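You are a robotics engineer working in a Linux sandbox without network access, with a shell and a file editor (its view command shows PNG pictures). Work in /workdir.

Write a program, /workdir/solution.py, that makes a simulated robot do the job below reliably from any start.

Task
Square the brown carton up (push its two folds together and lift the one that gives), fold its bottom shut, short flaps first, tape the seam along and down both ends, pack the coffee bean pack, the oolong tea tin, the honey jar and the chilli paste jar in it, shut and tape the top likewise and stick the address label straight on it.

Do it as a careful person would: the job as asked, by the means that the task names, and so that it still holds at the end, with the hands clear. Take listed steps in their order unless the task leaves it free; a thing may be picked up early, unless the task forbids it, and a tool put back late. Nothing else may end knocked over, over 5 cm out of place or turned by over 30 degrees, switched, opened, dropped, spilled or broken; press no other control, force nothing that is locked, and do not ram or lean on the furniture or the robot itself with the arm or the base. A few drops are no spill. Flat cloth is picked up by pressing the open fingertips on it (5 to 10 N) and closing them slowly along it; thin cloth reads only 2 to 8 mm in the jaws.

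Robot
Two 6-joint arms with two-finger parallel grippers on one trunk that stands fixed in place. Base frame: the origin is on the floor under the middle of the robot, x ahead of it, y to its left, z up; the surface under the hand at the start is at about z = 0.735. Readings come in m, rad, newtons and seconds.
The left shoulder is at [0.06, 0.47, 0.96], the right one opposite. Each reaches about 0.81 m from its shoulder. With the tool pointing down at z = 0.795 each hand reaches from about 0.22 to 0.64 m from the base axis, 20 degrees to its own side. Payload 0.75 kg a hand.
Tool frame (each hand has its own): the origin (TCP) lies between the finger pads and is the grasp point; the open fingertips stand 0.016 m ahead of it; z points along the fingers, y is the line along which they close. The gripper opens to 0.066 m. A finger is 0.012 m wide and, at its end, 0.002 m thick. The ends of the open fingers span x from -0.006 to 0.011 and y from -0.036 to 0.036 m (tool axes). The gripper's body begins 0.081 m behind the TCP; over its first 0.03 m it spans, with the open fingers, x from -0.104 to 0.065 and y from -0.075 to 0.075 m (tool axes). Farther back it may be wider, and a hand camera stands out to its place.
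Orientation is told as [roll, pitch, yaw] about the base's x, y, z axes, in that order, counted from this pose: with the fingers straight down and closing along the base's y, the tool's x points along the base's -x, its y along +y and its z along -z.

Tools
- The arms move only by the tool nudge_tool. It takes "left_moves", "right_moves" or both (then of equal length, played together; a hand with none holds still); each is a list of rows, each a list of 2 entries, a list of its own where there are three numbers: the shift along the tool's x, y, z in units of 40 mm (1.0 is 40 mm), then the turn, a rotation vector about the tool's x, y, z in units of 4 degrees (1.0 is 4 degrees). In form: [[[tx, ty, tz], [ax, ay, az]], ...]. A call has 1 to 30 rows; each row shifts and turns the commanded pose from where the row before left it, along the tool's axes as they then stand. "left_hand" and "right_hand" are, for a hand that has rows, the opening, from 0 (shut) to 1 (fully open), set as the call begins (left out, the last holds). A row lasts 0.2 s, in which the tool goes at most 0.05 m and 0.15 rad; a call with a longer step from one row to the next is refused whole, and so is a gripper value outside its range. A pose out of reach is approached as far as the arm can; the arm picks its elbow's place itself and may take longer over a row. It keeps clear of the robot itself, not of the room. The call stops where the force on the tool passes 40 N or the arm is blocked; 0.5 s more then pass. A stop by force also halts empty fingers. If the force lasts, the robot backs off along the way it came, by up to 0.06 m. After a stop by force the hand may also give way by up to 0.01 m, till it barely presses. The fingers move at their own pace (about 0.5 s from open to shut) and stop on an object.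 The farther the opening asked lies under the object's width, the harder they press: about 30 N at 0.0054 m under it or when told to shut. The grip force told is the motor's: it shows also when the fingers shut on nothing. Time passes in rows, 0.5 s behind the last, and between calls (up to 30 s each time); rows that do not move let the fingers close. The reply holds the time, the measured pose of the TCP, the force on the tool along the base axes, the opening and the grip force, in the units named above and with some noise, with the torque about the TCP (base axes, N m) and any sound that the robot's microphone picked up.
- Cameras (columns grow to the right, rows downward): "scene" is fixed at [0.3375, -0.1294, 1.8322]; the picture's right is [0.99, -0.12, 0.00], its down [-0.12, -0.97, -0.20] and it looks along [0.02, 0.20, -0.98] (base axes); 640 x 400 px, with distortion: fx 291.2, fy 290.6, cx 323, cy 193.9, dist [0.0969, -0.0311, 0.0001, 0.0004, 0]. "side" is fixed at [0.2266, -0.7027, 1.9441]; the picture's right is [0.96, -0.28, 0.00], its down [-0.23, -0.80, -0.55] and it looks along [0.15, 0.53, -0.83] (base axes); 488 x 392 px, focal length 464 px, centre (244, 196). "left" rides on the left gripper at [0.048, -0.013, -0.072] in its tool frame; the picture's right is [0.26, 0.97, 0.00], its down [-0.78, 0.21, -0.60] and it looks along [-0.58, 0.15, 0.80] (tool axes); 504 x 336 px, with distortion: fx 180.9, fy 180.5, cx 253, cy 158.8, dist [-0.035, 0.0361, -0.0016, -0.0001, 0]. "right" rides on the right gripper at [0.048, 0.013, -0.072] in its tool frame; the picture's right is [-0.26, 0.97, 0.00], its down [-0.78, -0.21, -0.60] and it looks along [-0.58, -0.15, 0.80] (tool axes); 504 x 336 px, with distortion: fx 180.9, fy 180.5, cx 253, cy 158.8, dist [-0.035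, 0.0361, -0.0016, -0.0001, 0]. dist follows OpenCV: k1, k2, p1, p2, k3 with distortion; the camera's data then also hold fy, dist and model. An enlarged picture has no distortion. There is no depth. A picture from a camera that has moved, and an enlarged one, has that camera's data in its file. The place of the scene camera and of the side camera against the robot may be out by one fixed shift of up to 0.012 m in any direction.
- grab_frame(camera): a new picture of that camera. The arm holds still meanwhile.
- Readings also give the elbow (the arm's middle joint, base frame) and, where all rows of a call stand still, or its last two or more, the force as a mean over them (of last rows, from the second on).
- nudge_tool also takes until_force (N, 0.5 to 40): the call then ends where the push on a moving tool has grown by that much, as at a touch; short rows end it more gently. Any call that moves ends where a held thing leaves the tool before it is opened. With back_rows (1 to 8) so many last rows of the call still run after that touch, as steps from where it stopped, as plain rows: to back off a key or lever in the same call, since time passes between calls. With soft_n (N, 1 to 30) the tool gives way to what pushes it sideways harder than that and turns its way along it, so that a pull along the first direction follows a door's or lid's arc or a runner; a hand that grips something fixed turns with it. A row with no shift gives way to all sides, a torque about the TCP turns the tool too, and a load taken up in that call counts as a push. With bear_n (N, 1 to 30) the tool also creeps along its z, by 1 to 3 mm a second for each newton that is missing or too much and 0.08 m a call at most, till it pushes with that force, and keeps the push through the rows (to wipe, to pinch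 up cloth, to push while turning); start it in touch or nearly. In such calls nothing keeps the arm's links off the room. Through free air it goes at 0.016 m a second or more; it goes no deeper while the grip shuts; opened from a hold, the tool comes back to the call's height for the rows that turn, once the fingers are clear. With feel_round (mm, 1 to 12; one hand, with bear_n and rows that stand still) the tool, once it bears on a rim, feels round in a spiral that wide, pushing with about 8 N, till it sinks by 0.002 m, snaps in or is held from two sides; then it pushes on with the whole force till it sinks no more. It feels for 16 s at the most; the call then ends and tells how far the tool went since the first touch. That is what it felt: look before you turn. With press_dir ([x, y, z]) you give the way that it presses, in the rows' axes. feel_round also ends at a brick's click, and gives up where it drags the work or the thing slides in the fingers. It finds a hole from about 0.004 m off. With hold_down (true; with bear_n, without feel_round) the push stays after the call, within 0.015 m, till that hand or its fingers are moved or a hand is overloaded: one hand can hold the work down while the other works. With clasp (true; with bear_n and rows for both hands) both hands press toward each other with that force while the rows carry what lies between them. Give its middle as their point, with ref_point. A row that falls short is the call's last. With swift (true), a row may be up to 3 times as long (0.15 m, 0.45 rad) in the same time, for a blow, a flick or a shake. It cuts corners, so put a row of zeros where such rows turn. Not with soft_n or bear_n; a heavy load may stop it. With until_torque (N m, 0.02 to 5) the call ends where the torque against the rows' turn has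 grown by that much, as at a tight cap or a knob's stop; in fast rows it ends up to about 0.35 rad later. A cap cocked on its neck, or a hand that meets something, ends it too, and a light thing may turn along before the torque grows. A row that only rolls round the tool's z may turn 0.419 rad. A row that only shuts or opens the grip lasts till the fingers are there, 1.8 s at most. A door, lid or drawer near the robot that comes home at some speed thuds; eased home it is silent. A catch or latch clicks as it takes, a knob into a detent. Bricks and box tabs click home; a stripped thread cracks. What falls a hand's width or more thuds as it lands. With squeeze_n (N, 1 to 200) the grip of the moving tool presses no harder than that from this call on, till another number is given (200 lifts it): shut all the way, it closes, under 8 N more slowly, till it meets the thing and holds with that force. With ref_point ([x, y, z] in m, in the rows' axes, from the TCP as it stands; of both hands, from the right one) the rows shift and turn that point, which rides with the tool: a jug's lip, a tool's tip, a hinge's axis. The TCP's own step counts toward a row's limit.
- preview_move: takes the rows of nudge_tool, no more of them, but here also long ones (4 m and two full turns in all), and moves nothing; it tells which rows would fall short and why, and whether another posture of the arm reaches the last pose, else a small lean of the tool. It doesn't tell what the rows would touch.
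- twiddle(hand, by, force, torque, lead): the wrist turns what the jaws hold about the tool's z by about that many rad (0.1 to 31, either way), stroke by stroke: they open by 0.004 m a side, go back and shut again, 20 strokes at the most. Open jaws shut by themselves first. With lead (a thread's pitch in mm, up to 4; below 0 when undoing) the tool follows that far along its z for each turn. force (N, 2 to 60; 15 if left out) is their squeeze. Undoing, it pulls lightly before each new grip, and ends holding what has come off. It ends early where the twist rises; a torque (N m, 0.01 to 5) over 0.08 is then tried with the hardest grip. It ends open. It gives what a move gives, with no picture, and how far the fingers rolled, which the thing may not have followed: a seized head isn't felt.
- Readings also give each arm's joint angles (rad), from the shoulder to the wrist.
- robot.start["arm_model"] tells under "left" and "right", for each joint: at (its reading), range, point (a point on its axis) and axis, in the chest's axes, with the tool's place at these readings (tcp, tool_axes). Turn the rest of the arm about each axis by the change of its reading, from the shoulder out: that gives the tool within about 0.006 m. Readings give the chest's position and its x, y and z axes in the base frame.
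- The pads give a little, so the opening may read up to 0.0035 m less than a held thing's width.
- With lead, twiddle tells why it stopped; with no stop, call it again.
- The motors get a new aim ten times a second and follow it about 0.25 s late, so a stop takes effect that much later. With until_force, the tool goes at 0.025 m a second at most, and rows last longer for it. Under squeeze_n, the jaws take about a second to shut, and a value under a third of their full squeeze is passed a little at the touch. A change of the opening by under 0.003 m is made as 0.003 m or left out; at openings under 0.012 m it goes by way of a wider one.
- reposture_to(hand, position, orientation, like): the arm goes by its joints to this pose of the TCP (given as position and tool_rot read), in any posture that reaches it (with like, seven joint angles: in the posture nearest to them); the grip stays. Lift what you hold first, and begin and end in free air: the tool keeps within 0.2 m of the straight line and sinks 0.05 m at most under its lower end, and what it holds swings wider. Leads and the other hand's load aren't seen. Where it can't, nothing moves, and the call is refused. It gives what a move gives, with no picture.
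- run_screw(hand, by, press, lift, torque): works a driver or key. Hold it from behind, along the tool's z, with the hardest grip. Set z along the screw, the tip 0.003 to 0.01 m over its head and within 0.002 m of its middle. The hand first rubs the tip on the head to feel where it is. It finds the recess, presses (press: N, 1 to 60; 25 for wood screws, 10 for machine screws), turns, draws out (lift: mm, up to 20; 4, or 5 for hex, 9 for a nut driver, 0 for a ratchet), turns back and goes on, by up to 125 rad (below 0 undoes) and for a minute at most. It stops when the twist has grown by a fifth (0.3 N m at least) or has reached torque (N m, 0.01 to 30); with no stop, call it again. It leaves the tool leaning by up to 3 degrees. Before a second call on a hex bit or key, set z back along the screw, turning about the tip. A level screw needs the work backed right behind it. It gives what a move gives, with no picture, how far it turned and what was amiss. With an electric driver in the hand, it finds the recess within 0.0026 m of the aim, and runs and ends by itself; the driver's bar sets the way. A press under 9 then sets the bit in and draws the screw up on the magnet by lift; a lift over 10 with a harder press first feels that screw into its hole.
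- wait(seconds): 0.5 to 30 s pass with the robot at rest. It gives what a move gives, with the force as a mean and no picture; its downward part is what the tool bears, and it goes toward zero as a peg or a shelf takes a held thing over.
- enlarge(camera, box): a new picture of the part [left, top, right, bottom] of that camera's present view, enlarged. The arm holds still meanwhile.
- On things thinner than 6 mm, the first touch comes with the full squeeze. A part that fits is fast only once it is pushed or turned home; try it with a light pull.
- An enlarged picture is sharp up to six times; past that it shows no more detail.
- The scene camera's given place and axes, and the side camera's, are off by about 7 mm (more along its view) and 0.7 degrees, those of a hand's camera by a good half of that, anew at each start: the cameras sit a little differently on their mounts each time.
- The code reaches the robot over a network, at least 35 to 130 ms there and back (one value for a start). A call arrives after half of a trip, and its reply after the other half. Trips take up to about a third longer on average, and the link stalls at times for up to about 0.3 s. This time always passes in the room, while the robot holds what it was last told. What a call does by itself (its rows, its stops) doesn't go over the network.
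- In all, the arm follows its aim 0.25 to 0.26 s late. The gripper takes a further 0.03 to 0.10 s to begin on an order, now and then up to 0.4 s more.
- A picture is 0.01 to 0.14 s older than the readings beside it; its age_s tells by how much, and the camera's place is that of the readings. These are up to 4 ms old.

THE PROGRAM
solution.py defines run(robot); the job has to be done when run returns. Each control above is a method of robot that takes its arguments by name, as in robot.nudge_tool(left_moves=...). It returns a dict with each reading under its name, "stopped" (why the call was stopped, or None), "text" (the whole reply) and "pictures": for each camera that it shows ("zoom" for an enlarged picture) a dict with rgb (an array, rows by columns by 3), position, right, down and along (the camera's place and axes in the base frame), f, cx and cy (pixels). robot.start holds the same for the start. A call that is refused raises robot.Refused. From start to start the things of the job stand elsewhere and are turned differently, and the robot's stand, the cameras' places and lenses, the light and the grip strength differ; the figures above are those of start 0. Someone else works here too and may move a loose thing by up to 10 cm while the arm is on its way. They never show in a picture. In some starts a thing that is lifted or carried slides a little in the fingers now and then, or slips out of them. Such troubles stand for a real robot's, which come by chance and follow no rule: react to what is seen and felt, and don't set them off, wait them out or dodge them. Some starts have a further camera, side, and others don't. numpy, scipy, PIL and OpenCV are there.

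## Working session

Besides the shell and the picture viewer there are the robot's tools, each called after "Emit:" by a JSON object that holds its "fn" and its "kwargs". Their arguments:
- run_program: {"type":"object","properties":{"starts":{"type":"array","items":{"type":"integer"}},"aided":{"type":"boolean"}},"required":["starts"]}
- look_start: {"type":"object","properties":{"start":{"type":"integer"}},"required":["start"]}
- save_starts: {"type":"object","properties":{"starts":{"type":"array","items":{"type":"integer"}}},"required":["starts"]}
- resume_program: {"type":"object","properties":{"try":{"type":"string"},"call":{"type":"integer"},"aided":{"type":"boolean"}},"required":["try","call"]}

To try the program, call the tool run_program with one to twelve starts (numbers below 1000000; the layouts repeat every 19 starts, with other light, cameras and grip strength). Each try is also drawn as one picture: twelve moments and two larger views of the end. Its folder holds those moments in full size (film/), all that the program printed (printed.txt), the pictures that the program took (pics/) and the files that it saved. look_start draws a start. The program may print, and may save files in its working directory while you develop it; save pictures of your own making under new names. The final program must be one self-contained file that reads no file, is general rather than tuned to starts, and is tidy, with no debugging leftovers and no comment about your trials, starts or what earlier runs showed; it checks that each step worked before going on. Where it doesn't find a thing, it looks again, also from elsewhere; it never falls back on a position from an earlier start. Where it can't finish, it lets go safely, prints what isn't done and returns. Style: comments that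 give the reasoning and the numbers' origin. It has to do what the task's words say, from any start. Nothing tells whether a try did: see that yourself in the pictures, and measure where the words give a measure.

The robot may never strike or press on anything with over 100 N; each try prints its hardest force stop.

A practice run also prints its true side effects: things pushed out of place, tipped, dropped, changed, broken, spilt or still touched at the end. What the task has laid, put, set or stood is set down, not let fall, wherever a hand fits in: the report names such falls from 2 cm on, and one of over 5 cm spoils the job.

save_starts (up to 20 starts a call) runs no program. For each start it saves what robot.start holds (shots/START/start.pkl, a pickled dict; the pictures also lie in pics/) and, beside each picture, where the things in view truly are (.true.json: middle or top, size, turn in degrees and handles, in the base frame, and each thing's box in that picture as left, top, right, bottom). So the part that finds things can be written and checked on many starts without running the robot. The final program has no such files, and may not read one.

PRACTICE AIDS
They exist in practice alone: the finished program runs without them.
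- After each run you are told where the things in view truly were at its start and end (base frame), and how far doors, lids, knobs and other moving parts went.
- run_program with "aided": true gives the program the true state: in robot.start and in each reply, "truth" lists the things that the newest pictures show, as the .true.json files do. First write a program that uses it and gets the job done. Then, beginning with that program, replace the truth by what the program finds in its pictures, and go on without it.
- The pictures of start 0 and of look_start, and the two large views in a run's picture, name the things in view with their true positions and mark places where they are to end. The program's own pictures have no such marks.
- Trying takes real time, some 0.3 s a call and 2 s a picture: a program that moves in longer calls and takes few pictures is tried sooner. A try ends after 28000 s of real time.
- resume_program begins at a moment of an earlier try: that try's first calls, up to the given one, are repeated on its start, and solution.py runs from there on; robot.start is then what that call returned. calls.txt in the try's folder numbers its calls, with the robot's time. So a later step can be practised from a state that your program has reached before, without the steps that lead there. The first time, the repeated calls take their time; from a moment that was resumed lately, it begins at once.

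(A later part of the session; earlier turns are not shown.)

Emit:
{"fn": "run_program", "kwargs": {"starts": [1,3,5,7,10,13,15,16]}}

```text
start 1: the program ran to its end; ended at 223 s after 107 calls; force stops 0; side effects: none; picture: runs/090_start1/film.png
truly, at the start (base frame, m): brown carton middle [0.374, 0.029, 0.737], turned -87.0 degrees; coffee bean pack middle [0.33, 0.372, 0.779], turned 70.0 degrees; brown carton inside top [0.329, 0.027, 0.813], turned -87.0 degrees; oolong tea tin middle [0.362, 0.456, 0.776], turned 70.0 degrees; honey jar middle [0.414, 0.34, 0.771], turned 70.0 degrees; chilli paste jar middle [0.446, 0.424, 0.765], turned 70.0 degrees; address label middle [0.394, -0.456, 0.81], turned -90.0 degrees; brown carton left bottom flap middle [0.288, 0.06, 0.743], turned to 0.0 degrees (shut 90.0, open 0.0); brown carton front bottom flap middle [0.285, 0.025, 0.737], turned to 0.0 degrees (shut 90.0, open 0.0); flat produce tray middle [0.388, 0.398, 0.742], turned 70.0 degrees; brown carton left wall middle [0.372, 0.064, 0.743], turned to 2.0 degrees (shut 90.0, open 0.0); brown carton back bottom flap middle [0.292, -0.125, 0.746], turned to 0.0 degrees (shut 90.0, open 0.0); brown carton back wall middle [0.381, -0.121, 0.746], turned to 178.0 degrees (shut 90.0, open 0.0); brown carton left top flap middle [0.457, 0.068, 0.743], turned to 0.0 degrees (shut 90.0, open 0.0); brown carton right wall middle [0.382, -0.156, 0.739], turned to 2.0 degrees (shut 90.0, open 0.0); brown carton front top flap middle [0.463, 0.033, 0.737], turned to 0.0 degrees (shut 90.0, open 0.0)
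truly, at the end (base frame, m): brown carton middle [0.374, 0.029, 0.737], turned -87.0 degrees; coffee bean pack middle [0.33, 0.372, 0.779], turned 70.0 degrees; brown carton inside top [0.329, 0.027, 0.813], turned -87.0 degrees; oolong tea tin middle [0.362, 0.456, 0.776], turned 70.0 degrees; honey jar middle [0.414, 0.34, 0.771], turned 70.0 degrees; chilli paste jar middle [0.446, 0.424, 0.765], turned 70.0 degrees; address label middle [0.394, -0.456, 0.81], turned -90.0 degrees; flat produce tray middle [0.388, 0.398, 0.742], turned 70.0 degrees; brown carton left wall middle [0.372, 0.064, 0.743], turned to 2.0 degrees (shut 90.0, open 0.0); brown carton left top flap middle [0.457, 0.068, 0.743], turned to 0.0 degrees (shut 90.0, open 0.0); brown carton left bottom flap middle [0.288, 0.06, 0.743], turned to 0.0 degrees (shut 90.0, open 0.0); brown carton front top flap middle [0.463, 0.033, 0.737], turned to 0.0 degrees (shut 90.0, open 0.0); brown carton front bottom flap middle [0.285, 0.025, 0.737], turned to 0.0 degrees (shut 90.0, open 0.0)
truly, parts that move: brown carton left bottom flap turns from 90 (shut) to 0 (open) degrees: 0 at the start, 0 to 0 on the way, 0 at the end; brown carton front bottom flap turns from 90 (shut) to 0 (open) degrees: 0 at the start, 0 to 0 on the way, 0 at the end; brown carton left wall turns from 90 (shut) to 0 (open) degrees: 2 at the start, 2 to 2 on the way, 2 at the end; brown carton back bottom flap turns from 90 (shut) to 0 (open) degrees: 0 at the start, 0 to 0 on the way, 0 at the end; brown carton back wall turns from 90 (shut) to 0 (open) degrees: 178 at the start, 178 to 178 on the way, 178 at the end; brown carton left top flap turns from 90 (shut) to 0 (open) degrees: 0 at the start, 0 to 0 on the way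, 0 at the end; brown carton right wall turns from 90 (shut) to 0 (open) degrees: 2 at the start, 2 to 2 on the way, 2 at the end; brown carton front top flap turns from 90 (shut) to 0 (open) degrees: 0 at the start, 0 to 0 on the way, 0 at the end

start 3: the program ran to its end; ended at 223 s after 108 calls; force stops 0; side effects: none; picture: runs/090_start3/film.png
truly, at the start (base frame, m): brown carton middle [0.373, 0.016, 0.737], turned -91.0 degrees; coffee bean pack middle [0.516, 0.232, 0.779], turned -172.0 degrees; brown carton inside top [0.329, 0.017, 0.813], turned -91.0 degrees; oolong tea tin middle [0.427, 0.219, 0.776], turned -172.0 degrees; honey jar middle [0.503, 0.321, 0.771], turned -172.0 degrees; chilli paste jar middle [0.414, 0.308, 0.765], turned -172.0 degrees; address label middle [0.394, -0.456, 0.81], turned -90.0 degrees; brown carton back wall middle [0.37, -0.133, 0.746], turned to 178.0 degrees (shut 90.0, open 0.0); brown carton back bottom flap middle [0.282, -0.132, 0.746], turned to 0.0 degrees (shut 90.0, open 0.0); brown carton left wall middle [0.374, 0.051, 0.743], turned to 2.0 degrees (shut 90.0, open 0.0); brown carton front bottom flap middle [0.285, 0.018, 0.737], turned to 0.0 degrees (shut 90.0, open 0.0); brown carton back top flap middle [0.459, -0.135, 0.746], turned to 0.0 degrees (shut 90.0, open 0.0); brown carton left bottom flap middle [0.289, 0.053, 0.743], turned to 0.0 degrees (shut 90.0, open 0.0); brown carton front top flap middle [0.462, 0.015, 0.737], turned to 0.0 degrees (shut 90.0, open 0.0); brown carton left top flap middle [0.459, 0.05, 0.743], turned to 0.0 degrees (shut 90.0, open 0.0); flat produce tray middle [0.465, 0.27, 0.742], turned -172.0 degrees
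truly, at the end (base frame, m): brown carton middle [0.373, 0.016, 0.737], turned -91.0 degrees; coffee bean pack middle [0.516, 0.232, 0.779], turned -172.0 degrees; brown carton inside top [0.329, 0.017, 0.813], turned -91.0 degrees; oolong tea tin middle [0.427, 0.219, 0.776], turned -172.0 degrees; honey jar middle [0.503, 0.321, 0.771], turned -172.0 degrees; chilli paste jar middle [0.414, 0.308, 0.765], turned -172.0 degrees; address label middle [0.394, -0.456, 0.81], turned -90.0 degrees
truly, parts that move: brown carton back wall turns from 90 (shut) to 0 (open) degrees: 178 at the start, 178 to 178 on the way, 178 at the end; brown carton back bottom flap turns from 90 (shut) to 0 (open) degrees: 0 at the start, 0 to 0 on the way, 0 at the end; brown carton left wall turns from 90 (shut) to 0 (open) degrees: 2 at the start, 2 to 2 on the way, 2 at the end; brown carton front bottom flap turns from 90 (shut) to 0 (open) degrees: 0 at the start, 0 to 0 on the way, 0 at the end; brown carton back top flap turns from 90 (shut) to 0 (open) degrees: 0 at the start, 0 to 0 on the way, 0 at the end; brown carton left bottom flap turns from 90 (shut) to 0 (open) degrees: 0 at the start, 0 to 0 on the way, 0 at the end; brown carton front top flap turns from 90 (shut) to 0 (open) degrees: 0 at the start, 0 to 0 on the way, 0 at the end; brown carton left top flap turns from 90 (shut) to 0 (open) degrees: 0 at the start, 0 to 0 on the way, 0 at the end

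start 5: the program crashed; ended at 8 s after 12 calls; force stops 0; side effects: none; picture: runs/090_start5/film.png
truly, at the start (base frame, m): brown carton middle [0.418, 0.076, 0.737], turned -102.0 degrees; coffee bean pack middle [0.449, 0.445, 0.779], turned 0.0 degrees; brown carton inside top [0.375, 0.085, 0.813], turned -102.0 degrees; oolong tea tin middle [0.539, 0.445, 0.776], turned 0.0 degrees; honey jar middle [0.449, 0.355, 0.771], turned 0.0 degrees; chilli paste jar middle [0.539, 0.355, 0.765], turned 0.0 degrees; address label middle [0.444, -0.406, 0.81], turned -90.0 degrees; brown carton back wall middle [0.386, -0.071, 0.746], turned to 178.0 degrees (shut 90.0, open 0.0); brown carton back bottom flap middle [0.299, -0.052, 0.746], turned to 0.0 degrees (shut 90.0, open 0.0); brown carton back top flap middle [0.472, -0.09, 0.746], turned to 0.0 degrees (shut 90.0, open 0.0); brown carton front bottom flap middle [0.331, 0.095, 0.737], turned to 0.0 degrees (shut 90.0, open 0.0); brown carton left wall middle [0.426, 0.11, 0.743], turned to 2.0 degrees (shut 90.0, open 0.0); brown carton left bottom flap middle [0.343, 0.128, 0.743], turned to 0.0 degrees (shut 90.0, open 0.0); flat produce tray middle [0.494, 0.4, 0.742], turned 0.0 degrees; brown carton front top flap middle [0.505, 0.056, 0.737], turned to 0.0 degrees (shut 90.0, open 0.0); brown carton left top flap middle [0.509, 0.092, 0.743], turned to 0.0 degrees (shut 90.0, open 0.0)
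truly, at the end (base frame, m): brown carton middle [0.418, 0.076, 0.737], turned -102.0 degrees; coffee bean pack middle [0.449, 0.445, 0.779], turned 0.0 degrees; brown carton inside top [0.375, 0.085, 0.813], turned -102.0 degrees; oolong tea tin middle [0.539, 0.445, 0.776], turned 0.0 degrees; honey jar middle [0.449, 0.355, 0.771], turned 0.0 degrees; chilli paste jar middle [0.539, 0.355, 0.765], turned 0.0 degrees; address label middle [0.444, -0.406, 0.81], turned -90.0 degrees
truly, parts that move: brown carton back wall turns from 90 (shut) to 0 (open) degrees: 178 at the start, 178 to 178 on the way, 178 at the end; brown carton back bottom flap turns from 90 (shut) to 0 (open) degrees: 0 at the start, 0 to 0 on the way, 0 at the end; brown carton back top flap turns from 90 (shut) to 0 (open) degrees: 0 at the start, 0 to 0 on the way, 0 at the end; brown carton front bottom flap turns from 90 (shut) to 0 (open) degrees: 0 at the start, 0 to 0 on the way, 0 at the end; brown carton left wall turns from 90 (shut) to 0 (open) degrees: 2 at the start, 2 to 2 on the way, 2 at the end; brown carton left bottom flap turns from 90 (shut) to 0 (open) degrees: 0 at the start, 0 to 0 on the way, 0 at the end; brown carton front top flap turns from 90 (shut) to 0 (open) degrees: 0 at the start, 0 to 0 on the way, 0 at the end; brown carton left top flap turns from 90 (shut) to 0 (open) degrees: 0 at the start, 0 to 0 on the way, 0 at the end
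Traceback (most recent call last):
  File "solution.py", line 5, in run
    job.get_ready(); r=robot.grab_frame(camera='scene')
    ~~~~~~~~~~~~~^^
  File "/workdir/x/full.py", line 1419, in get_ready
    table, heights = self.eyes.take_stock()
                     ~~~~~~~~~~~~~~~~~~~~^^
  File "/workdir/x/full.py", line 1019, in take_stock
    raise Trouble(f"the {name} is not in sight")
full.Trouble: the oolong tea tin is not in sight

start 7: the program crashed; ended at 6 s after 12 calls; force stops 0; side effects: none; picture: runs/090_start7/film.png
truly, at the start (base frame, m): brown carton middle [0.361, 0.13, 0.737], turned -91.0 degrees; coffee bean pack middle [0.369, 0.528, 0.779], turned -28.0 degrees; brown carton inside top [0.316, 0.131, 0.813], turned -91.0 degrees; oolong tea tin middle [0.449, 0.486, 0.776], turned -28.0 degrees; honey jar middle [0.327, 0.449, 0.771], turned -28.0 degrees; chilli paste jar middle [0.406, 0.406, 0.765], turned -28.0 degrees; address label middle [0.394, -0.356, 0.81], turned -90.0 degrees; label feeder middle [0.42, -0.356, 0.772], turned -90.0 degrees; red tape gun middle [0.419, -0.195, 0.764], turned 4.0 degrees; flat produce tray middle [0.388, 0.467, 0.742], turned -28.0 degrees; brown carton left bottom flap middle [0.276, 0.166, 0.743], turned to 0.0 degrees (shut 90.0, open 0.0); brown carton left wall middle [0.361, 0.165, 0.743], turned to 2.0 degrees (shut 90.0, open 0.0); brown carton front bottom flap middle [0.272, 0.131, 0.737], turned to 0.0 degrees (shut 90.0, open 0.0)
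truly, at the end (base frame, m): brown carton middle [0.361, 0.13, 0.737], turned -91.0 degrees; coffee bean pack middle [0.369, 0.528, 0.779], turned -28.0 degrees; brown carton inside top [0.316, 0.131, 0.813], turned -91.0 degrees; oolong tea tin middle [0.449, 0.486, 0.776], turned -28.0 degrees; honey jar middle [0.327, 0.449, 0.771], turned -28.0 degrees; chilli paste jar middle [0.406, 0.406, 0.765], turned -28.0 degrees; address label middle [0.394, -0.356, 0.81], turned -90.0 degrees
truly, parts that move: brown carton left bottom flap turns from 90 (shut) to 0 (open) degrees: 0 at the start, 0 to 0 on the way, 0 at the end; brown carton left wall turns from 90 (shut) to 0 (open) degrees: 2 at the start, 2 to 2 on the way, 2 at the end; brown carton front bottom flap turns from 90 (shut) to 0 (open) degrees: 0 at the start, 0 to 0 on the way, 0 at the end
Traceback (most recent call last):
  File "solution.py", line 5, in run
    job.get_ready(); r=robot.grab_frame(camera='scene')
    ~~~~~~~~~~~~~^^
  File "/workdir/x/full.py", line 1419, in get_ready
    table, heights = self.eyes.take_stock()
                     ~~~~~~~~~~~~~~~~~~~~^^
  File "/workdir/x/full.py", line 1019, in take_stock
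    raise Trouble(f"the {name} is not in sight")
full.Trouble: the oolong tea tin is not in sight

start 10: the program ran to its end; ended at 232 s after 107 calls; force stops 0; side effects: none; picture: runs/090_start10/film.png
truly, at the start (base frame, m): brown carton middle [0.445, 0.179, 0.737], turned -90.0 degrees; coffee bean pack middle [0.494, 0.545, 0.779], turned -129.0 degrees; brown carton inside top [0.4, 0.179, 0.813], turned -90.0 degrees; oolong tea tin middle [0.437, 0.476, 0.776], turned -129.0 degrees; honey jar middle [0.425, 0.602, 0.771], turned -129.0 degrees; chilli paste jar middle [0.368, 0.533, 0.765], turned -129.0 degrees; address label middle [0.444, -0.306, 0.81], turned -90.0 degrees; brown carton back bottom flap middle [0.356, 0.029, 0.746], turned to 0.0 degrees (shut 90.0, open 0.0); brown carton back wall middle [0.445, 0.029, 0.746], turned to 178.0 degrees (shut 90.0, open 0.0); brown carton front bottom flap middle [0.356, 0.179, 0.737], turned to 0.0 degrees (shut 90.0, open 0.0); brown carton left bottom flap middle [0.36, 0.214, 0.743], turned to 0.0 degrees (shut 90.0, open 0.0); brown carton back top flap middle [0.534, 0.029, 0.746], turned to 0.0 degrees (shut 90.0, open 0.0); red tape gun middle [0.476, -0.171, 0.764], turned 0.0 degrees; brown carton left wall middle [0.445, 0.214, 0.743], turned to 2.0 degrees (shut 90.0, open 0.0); brown carton front top flap middle [0.534, 0.179, 0.737], turned to 0.0 degrees (shut 90.0, open 0.0); brown carton left top flap middle [0.53, 0.214, 0.743], turned to 0.0 degrees (shut 90.0, open 0.0)
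truly, at the end (base frame, m): brown carton middle [0.445, 0.179, 0.737], turned -90.0 degrees; coffee bean pack middle [0.494, 0.545, 0.779], turned -129.0 degrees; brown carton inside top [0.4, 0.179, 0.813], turned -90.0 degrees; oolong tea tin middle [0.437, 0.476, 0.776], turned -129.0 degrees; honey jar middle [0.425, 0.602, 0.771], turned -129.0 degrees; chilli paste jar middle [0.368, 0.533, 0.765], turned -129.0 degrees; address label middle [0.444, -0.306, 0.81], turned -90.0 degrees
truly, parts that move: brown carton back bottom flap turns from 90 (shut) to 0 (open) degrees: 0 at the start, 0 to 0 on the way, 0 at the end; brown carton back wall turns from 90 (shut) to 0 (open) degrees: 178 at the start, 178 to 178 on the way, 178 at the end; brown carton front bottom flap turns from 90 (shut) to 0 (open) degrees: 0 at the start, 0 to 0 on the way, 0 at the end; brown carton left bottom flap turns from 90 (shut) to 0 (open) degrees: 0 at the start, 0 to 0 on the way, 0 at the end; brown carton back top flap turns from 90 (shut) to 0 (open) degrees: 0 at the start, 0 to 0 on the way, 0 at the end; brown carton left wall turns from 90 (shut) to 0 (open) degrees: 2 at the start, 2 to 2 on the way, 2 at the end; brown carton front top flap turns from 90 (shut) to 0 (open) degrees: 0 at the start, 0 to 0 on the way, 0 at the end; brown carton left top flap turns from 90 (shut) to 0 (open) degrees: 0 at the start, 0 to 0 on the way, 0 at the end

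start 13: the program ran to its end; ended at 226 s after 107 calls; force stops 0; side effects: none; picture: runs/090_start13/film.png
truly, at the start (base frame, m): brown carton middle [0.378, 0.239, 0.737], turned -93.0 degrees; coffee bean pack middle [0.33, 0.616, 0.779], turned -11.0 degrees; brown carton inside top [0.334, 0.241, 0.813], turned -93.0 degrees; oolong tea tin middle [0.419, 0.599, 0.776], turned -11.0 degrees; honey jar middle [0.313, 0.527, 0.771], turned -11.0 degrees; chilli paste jar middle [0.402, 0.51, 0.765], turned -11.0 degrees; address label middle [0.394, -0.256, 0.81], turned -90.0 degrees; brown carton back wall middle [0.371, 0.089, 0.746], turned to 178.0 degrees (shut 90.0, open 0.0); red tape gun middle [0.422, -0.106, 0.764], turned -2.0 degrees; brown carton back bottom flap middle [0.282, 0.093, 0.746], turned to 0.0 degrees (shut 90.0, open 0.0); brown carton back top flap middle [0.46, 0.085, 0.746], turned to 0.0 degrees (shut 90.0, open 0.0); label feeder middle [0.42, -0.256, 0.772], turned -90.0 degrees; brown carton front bottom flap middle [0.289, 0.243, 0.737], turned to 0.0 degrees (shut 90.0, open 0.0); flat produce tray middle [0.366, 0.563, 0.742], turned -11.0 degrees; brown carton front top flap middle [0.467, 0.234, 0.737], turned to 0.0 degrees (shut 90.0, open 0.0); brown carton left wall middle [0.38, 0.274, 0.743], turned to 2.0 degrees (shut 90.0, open 0.0)
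truly, at the end (base frame, m): brown carton middle [0.378, 0.239, 0.737], turned -93.0 degrees; coffee bean pack middle [0.33, 0.616, 0.779], turned -11.0 degrees; brown carton inside top [0.334, 0.241, 0.813], turned -93.0 degrees; oolong tea tin middle [0.419, 0.599, 0.776], turned -11.0 degrees; honey jar middle [0.313, 0.527, 0.771], turned -11.0 degrees; chilli paste jar middle [0.402, 0.51, 0.765], turned -11.0 degrees; address label middle [0.394, -0.256, 0.81], turned -90.0 degrees
truly, parts that move: brown carton back wall turns from 90 (shut) to 0 (open) degrees: 178 at the start, 178 to 178 on the way, 178 at the end; brown carton back bottom flap turns from 90 (shut) to 0 (open) degrees: 0 at the start, 0 to 0 on the way, 0 at the end; brown carton back top flap turns from 90 (shut) to 0 (open) degrees: 0 at the start, 0 to 0 on the way, 0 at the end; brown carton front bottom flap turns from 90 (shut) to 0 (open) degrees: 0 at the start, 0 to 0 on the way, 0 at the end; brown carton front top flap turns from 90 (shut) to 0 (open) degrees: 0 at the start, 0 to 0 on the way, 0 at the end; brown carton left wall turns from 90 (shut) to 0 (open) degrees: 2 at the start, 2 to 2 on the way, 2 at the end; brown carton left bottom flap turns from 90 (shut) to 0 (open) degrees: 0 at the start, 0 to 0 on the way, 0 at the end; brown carton left top flap turns from 90 (shut) to 0 (open) degrees: 0 at the start, 0 to 0 on the way, 0 at the end

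start 15: the program ran to its end; ended at 221 s after 108 calls; force stops 0; side effects: none; picture: runs/090_start15/film.png
truly, at the start (base frame, m): brown carton middle [0.43, 0.176, 0.737], turned -87.0 degrees; coffee bean pack middle [0.509, 0.482, 0.779], turned -72.0 degrees; brown carton inside top [0.385, 0.173, 0.813], turned -87.0 degrees; oolong tea tin middle [0.537, 0.397, 0.776], turned -72.0 degrees; honey jar middle [0.424, 0.454, 0.771], turned -72.0 degrees; chilli paste jar middle [0.451, 0.369, 0.765], turned -72.0 degrees; address label middle [0.444, -0.306, 0.81], turned -90.0 degrees; brown carton back bottom flap middle [0.348, 0.022, 0.746], turned to 0.0 degrees (shut 90.0, open 0.0); flat produce tray middle [0.48, 0.425, 0.742], turned -72.0 degrees; brown carton back wall middle [0.437, 0.026, 0.746], turned to 178.0 degrees (shut 90.0, open 0.0); brown carton front bottom flap middle [0.341, 0.171, 0.737], turned to 0.0 degrees (shut 90.0, open 0.0); brown carton left bottom flap middle [0.343, 0.207, 0.743], turned to 0.0 degrees (shut 90.0, open 0.0); red tape gun middle [0.453, -0.164, 0.764], turned 3.0 degrees; brown carton back top flap middle [0.525, 0.03, 0.746], turned to 0.0 degrees (shut 90.0, open 0.0); brown carton left wall middle [0.428, 0.211, 0.743], turned to 2.0 degrees (shut 90.0, open 0.0); brown carton front top flap middle [0.518, 0.18, 0.737], turned to 0.0 degrees (shut 90.0, open 0.0)
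truly, at the end (base frame, m): coffee bean pack middle [0.509, 0.482, 0.779], turned -72.0 degrees; brown carton inside top [0.385, 0.173, 0.813], turned -87.0 degrees; oolong tea tin middle [0.537, 0.397, 0.776], turned -72.0 degrees; honey jar middle [0.424, 0.454, 0.771], turned -72.0 degrees; chilli paste jar middle [0.451, 0.369, 0.765], turned -72.0 degrees; address label middle [0.444, -0.306, 0.81], turned -90.0 degrees
truly, parts that move: brown carton back bottom flap turns from 90 (shut) to 0 (open) degrees: 0 at the start, 0 to 0 on the way, 0 at the end; brown carton back wall turns from 90 (shut) to 0 (open) degrees: 178 at the start, 178 to 178 on the way, 178 at the end; brown carton front bottom flap turns from 90 (shut) to 0 (open) degrees: 0 at the start, 0 to 0 on the way, 0 at the end; brown carton left bottom flap turns from 90 (shut) to 0 (open) degrees: 0 at the start, 0 to 0 on the way, 0 at the end; brown carton back top flap turns from 90 (shut) to 0 (open) degrees: 0 at the start, 0 to 0 on the way, 0 at the end; brown carton left wall turns from 90 (shut) to 0 (open) degrees: 2 at the start, 2 to 2 on the way, 2 at the end; brown carton front top flap turns from 90 (shut) to 0 (open) degrees: 0 at the start, 0 to 0 on the way, 0 at the end; brown carton left top flap turns from 90 (shut) to 0 (open) degrees: 0 at the start, 0 to 0 on the way, 0 at the end

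start 16: the program ran to its end; ended at 227 s after 108 calls; force stops 0; side effects: none; picture: runs/090_start16/film.png
truly, at the start (base frame, m): brown carton middle [0.42, 0.117, 0.737], turned -93.0 degrees; coffee bean pack middle [0.439, 0.409, 0.779], turned 16.0 degrees; brown carton inside top [0.375, 0.12, 0.813], turned -93.0 degrees; oolong tea tin middle [0.526, 0.434, 0.776], turned 16.0 degrees; honey jar middle [0.464, 0.322, 0.771], turned 16.0 degrees; chilli paste jar middle [0.551, 0.347, 0.765], turned 16.0 degrees; address label middle [0.444, -0.356, 0.81], turned -90.0 degrees; brown carton back bottom flap middle [0.323, -0.027, 0.746], turned to 0.0 degrees (shut 90.0, open 0.0); brown carton left bottom flap middle [0.337, 0.157, 0.743], turned to 0.0 degrees (shut 90.0, open 0.0); brown carton back wall middle [0.412, -0.032, 0.746], turned to 178.0 degrees (shut 90.0, open 0.0); brown carton left wall middle [0.422, 0.153, 0.743], turned to 2.0 degrees (shut 90.0, open 0.0); brown carton front bottom flap middle [0.331, 0.122, 0.737], turned to 0.0 degrees (shut 90.0, open 0.0); flat produce tray middle [0.495, 0.378, 0.742], turned 16.0 degrees; brown carton left top flap middle [0.506, 0.148, 0.743], turned to 0.0 degrees (shut 90.0, open 0.0); brown carton back top flap middle [0.5, -0.037, 0.746], turned to 0.0 degrees (shut 90.0, open 0.0); brown carton front top flap middle [0.508, 0.113, 0.737], turned to 0.0 degrees (shut 90.0, open 0.0)
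truly, at the end (base frame, m): brown carton middle [0.42, 0.117, 0.737], turned -93.0 degrees; coffee bean pack middle [0.439, 0.409, 0.779], turned 16.0 degrees; brown carton inside top [0.375, 0.12, 0.813], turned -93.0 degrees; oolong tea tin middle [0.526, 0.434, 0.776], turned 16.0 degrees; honey jar middle [0.464, 0.322, 0.771], turned 16.0 degrees; chilli paste jar middle [0.551, 0.347, 0.765], turned 16.0 degrees; address label middle [0.444, -0.356, 0.81], turned -90.0 degrees
truly, parts that move: brown carton back bottom flap turns from 90 (shut) to 0 (open) degrees: 0 at the start, 0 to 0 on the way, 0 at the end; brown carton left bottom flap turns from 90 (shut) to 0 (open) degrees: 0 at the start, 0 to 0 on the way, 0 at the end; brown carton back wall turns from 90 (shut) to 0 (open) degrees: 178 at the start, 178 to 178 on the way, 178 at the end; brown carton left wall turns from 90 (shut) to 0 (open) degrees: 2 at the start, 2 to 2 on the way, 2 at the end; brown carton front bottom flap turns from 90 (shut) to 0 (open) degrees: 0 at the start, 0 to 0 on the way, 0 at the end; brown carton left top flap turns from 90 (shut) to 0 (open) degrees: 0 at the start, 0 to 0 on the way, 0 at the end; brown carton back top flap turns from 90 (shut) to 0 (open) degrees: 0 at the start, 0 to 0 on the way, 0 at the end; brown carton front top flap turns from 90 (shut) to 0 (open) degrees: 0 at the start, 0 to 0 on the way, 0 at the end
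```

```bash
cd /workdir && ls && ls src x | head -150 && wc -l src/*.py x/devtools.py
```

```text
L
build.py
dry
e1.py
mont.py
pics
runs
shots
solution.py
src
start0
v
x
src:
a_math.py
b_rig.py
c1_view.py
c2_cameras.py
c3_eyes.py
d_steps.py

x:
__pycache__
cal1.py
cal2.py
cal2r.py
cal2w.py
cal3.py
cal4.py
cal5.py
cal6.py
cal7.py
cal_0.pkl
cal_11.pkl
cal_12.pkl
cal_14.pkl
cal_17.pkl
cal_18.pkl
cal_2.pkl
cal_28.pkl
cal_4.pkl
cal_6.pkl
cal_8.pkl
cal_9.pkl
design.py
dev.py
devtools.py
e_clasp.py
e_gun.py
e_hold.py
e_long1.py
e_long2.py
e_long3.py
e_long4.py
e_long5.py
e_long6.py
e_long7.py
e_overbend.py
e_short.py
e_square.py
e_square2.py
e_stand.py
e_t1.py
e_tape1.py
e_tape2.py
e_tape3.py
e_tape4.py
fit16.pkl
fit7.pkl
fr.py
fr2.py
fr3.py
full.py
k1.py
k10.py
k11.py
k2.py
k3.py
k4.py
k5.py
k6.py
k7.py
k8.py
k9.py
lib0.py
loc0.pkl
loc16.pkl
loc7.pkl
locr7.pkl
locw16.pkl
locw7.pkl
off0.pkl
off16.pkl
off7.pkl
plot.py
rect.py
t1.py
t2.py
  189 src/a_math.py
  390 src/b_rig.py
  143 src/c1_view.py
  131 src/c2_cameras.py
  194 src/c3_eyes.py
  439 src/d_steps.py
  239 x/devtools.py
 1725 total
```

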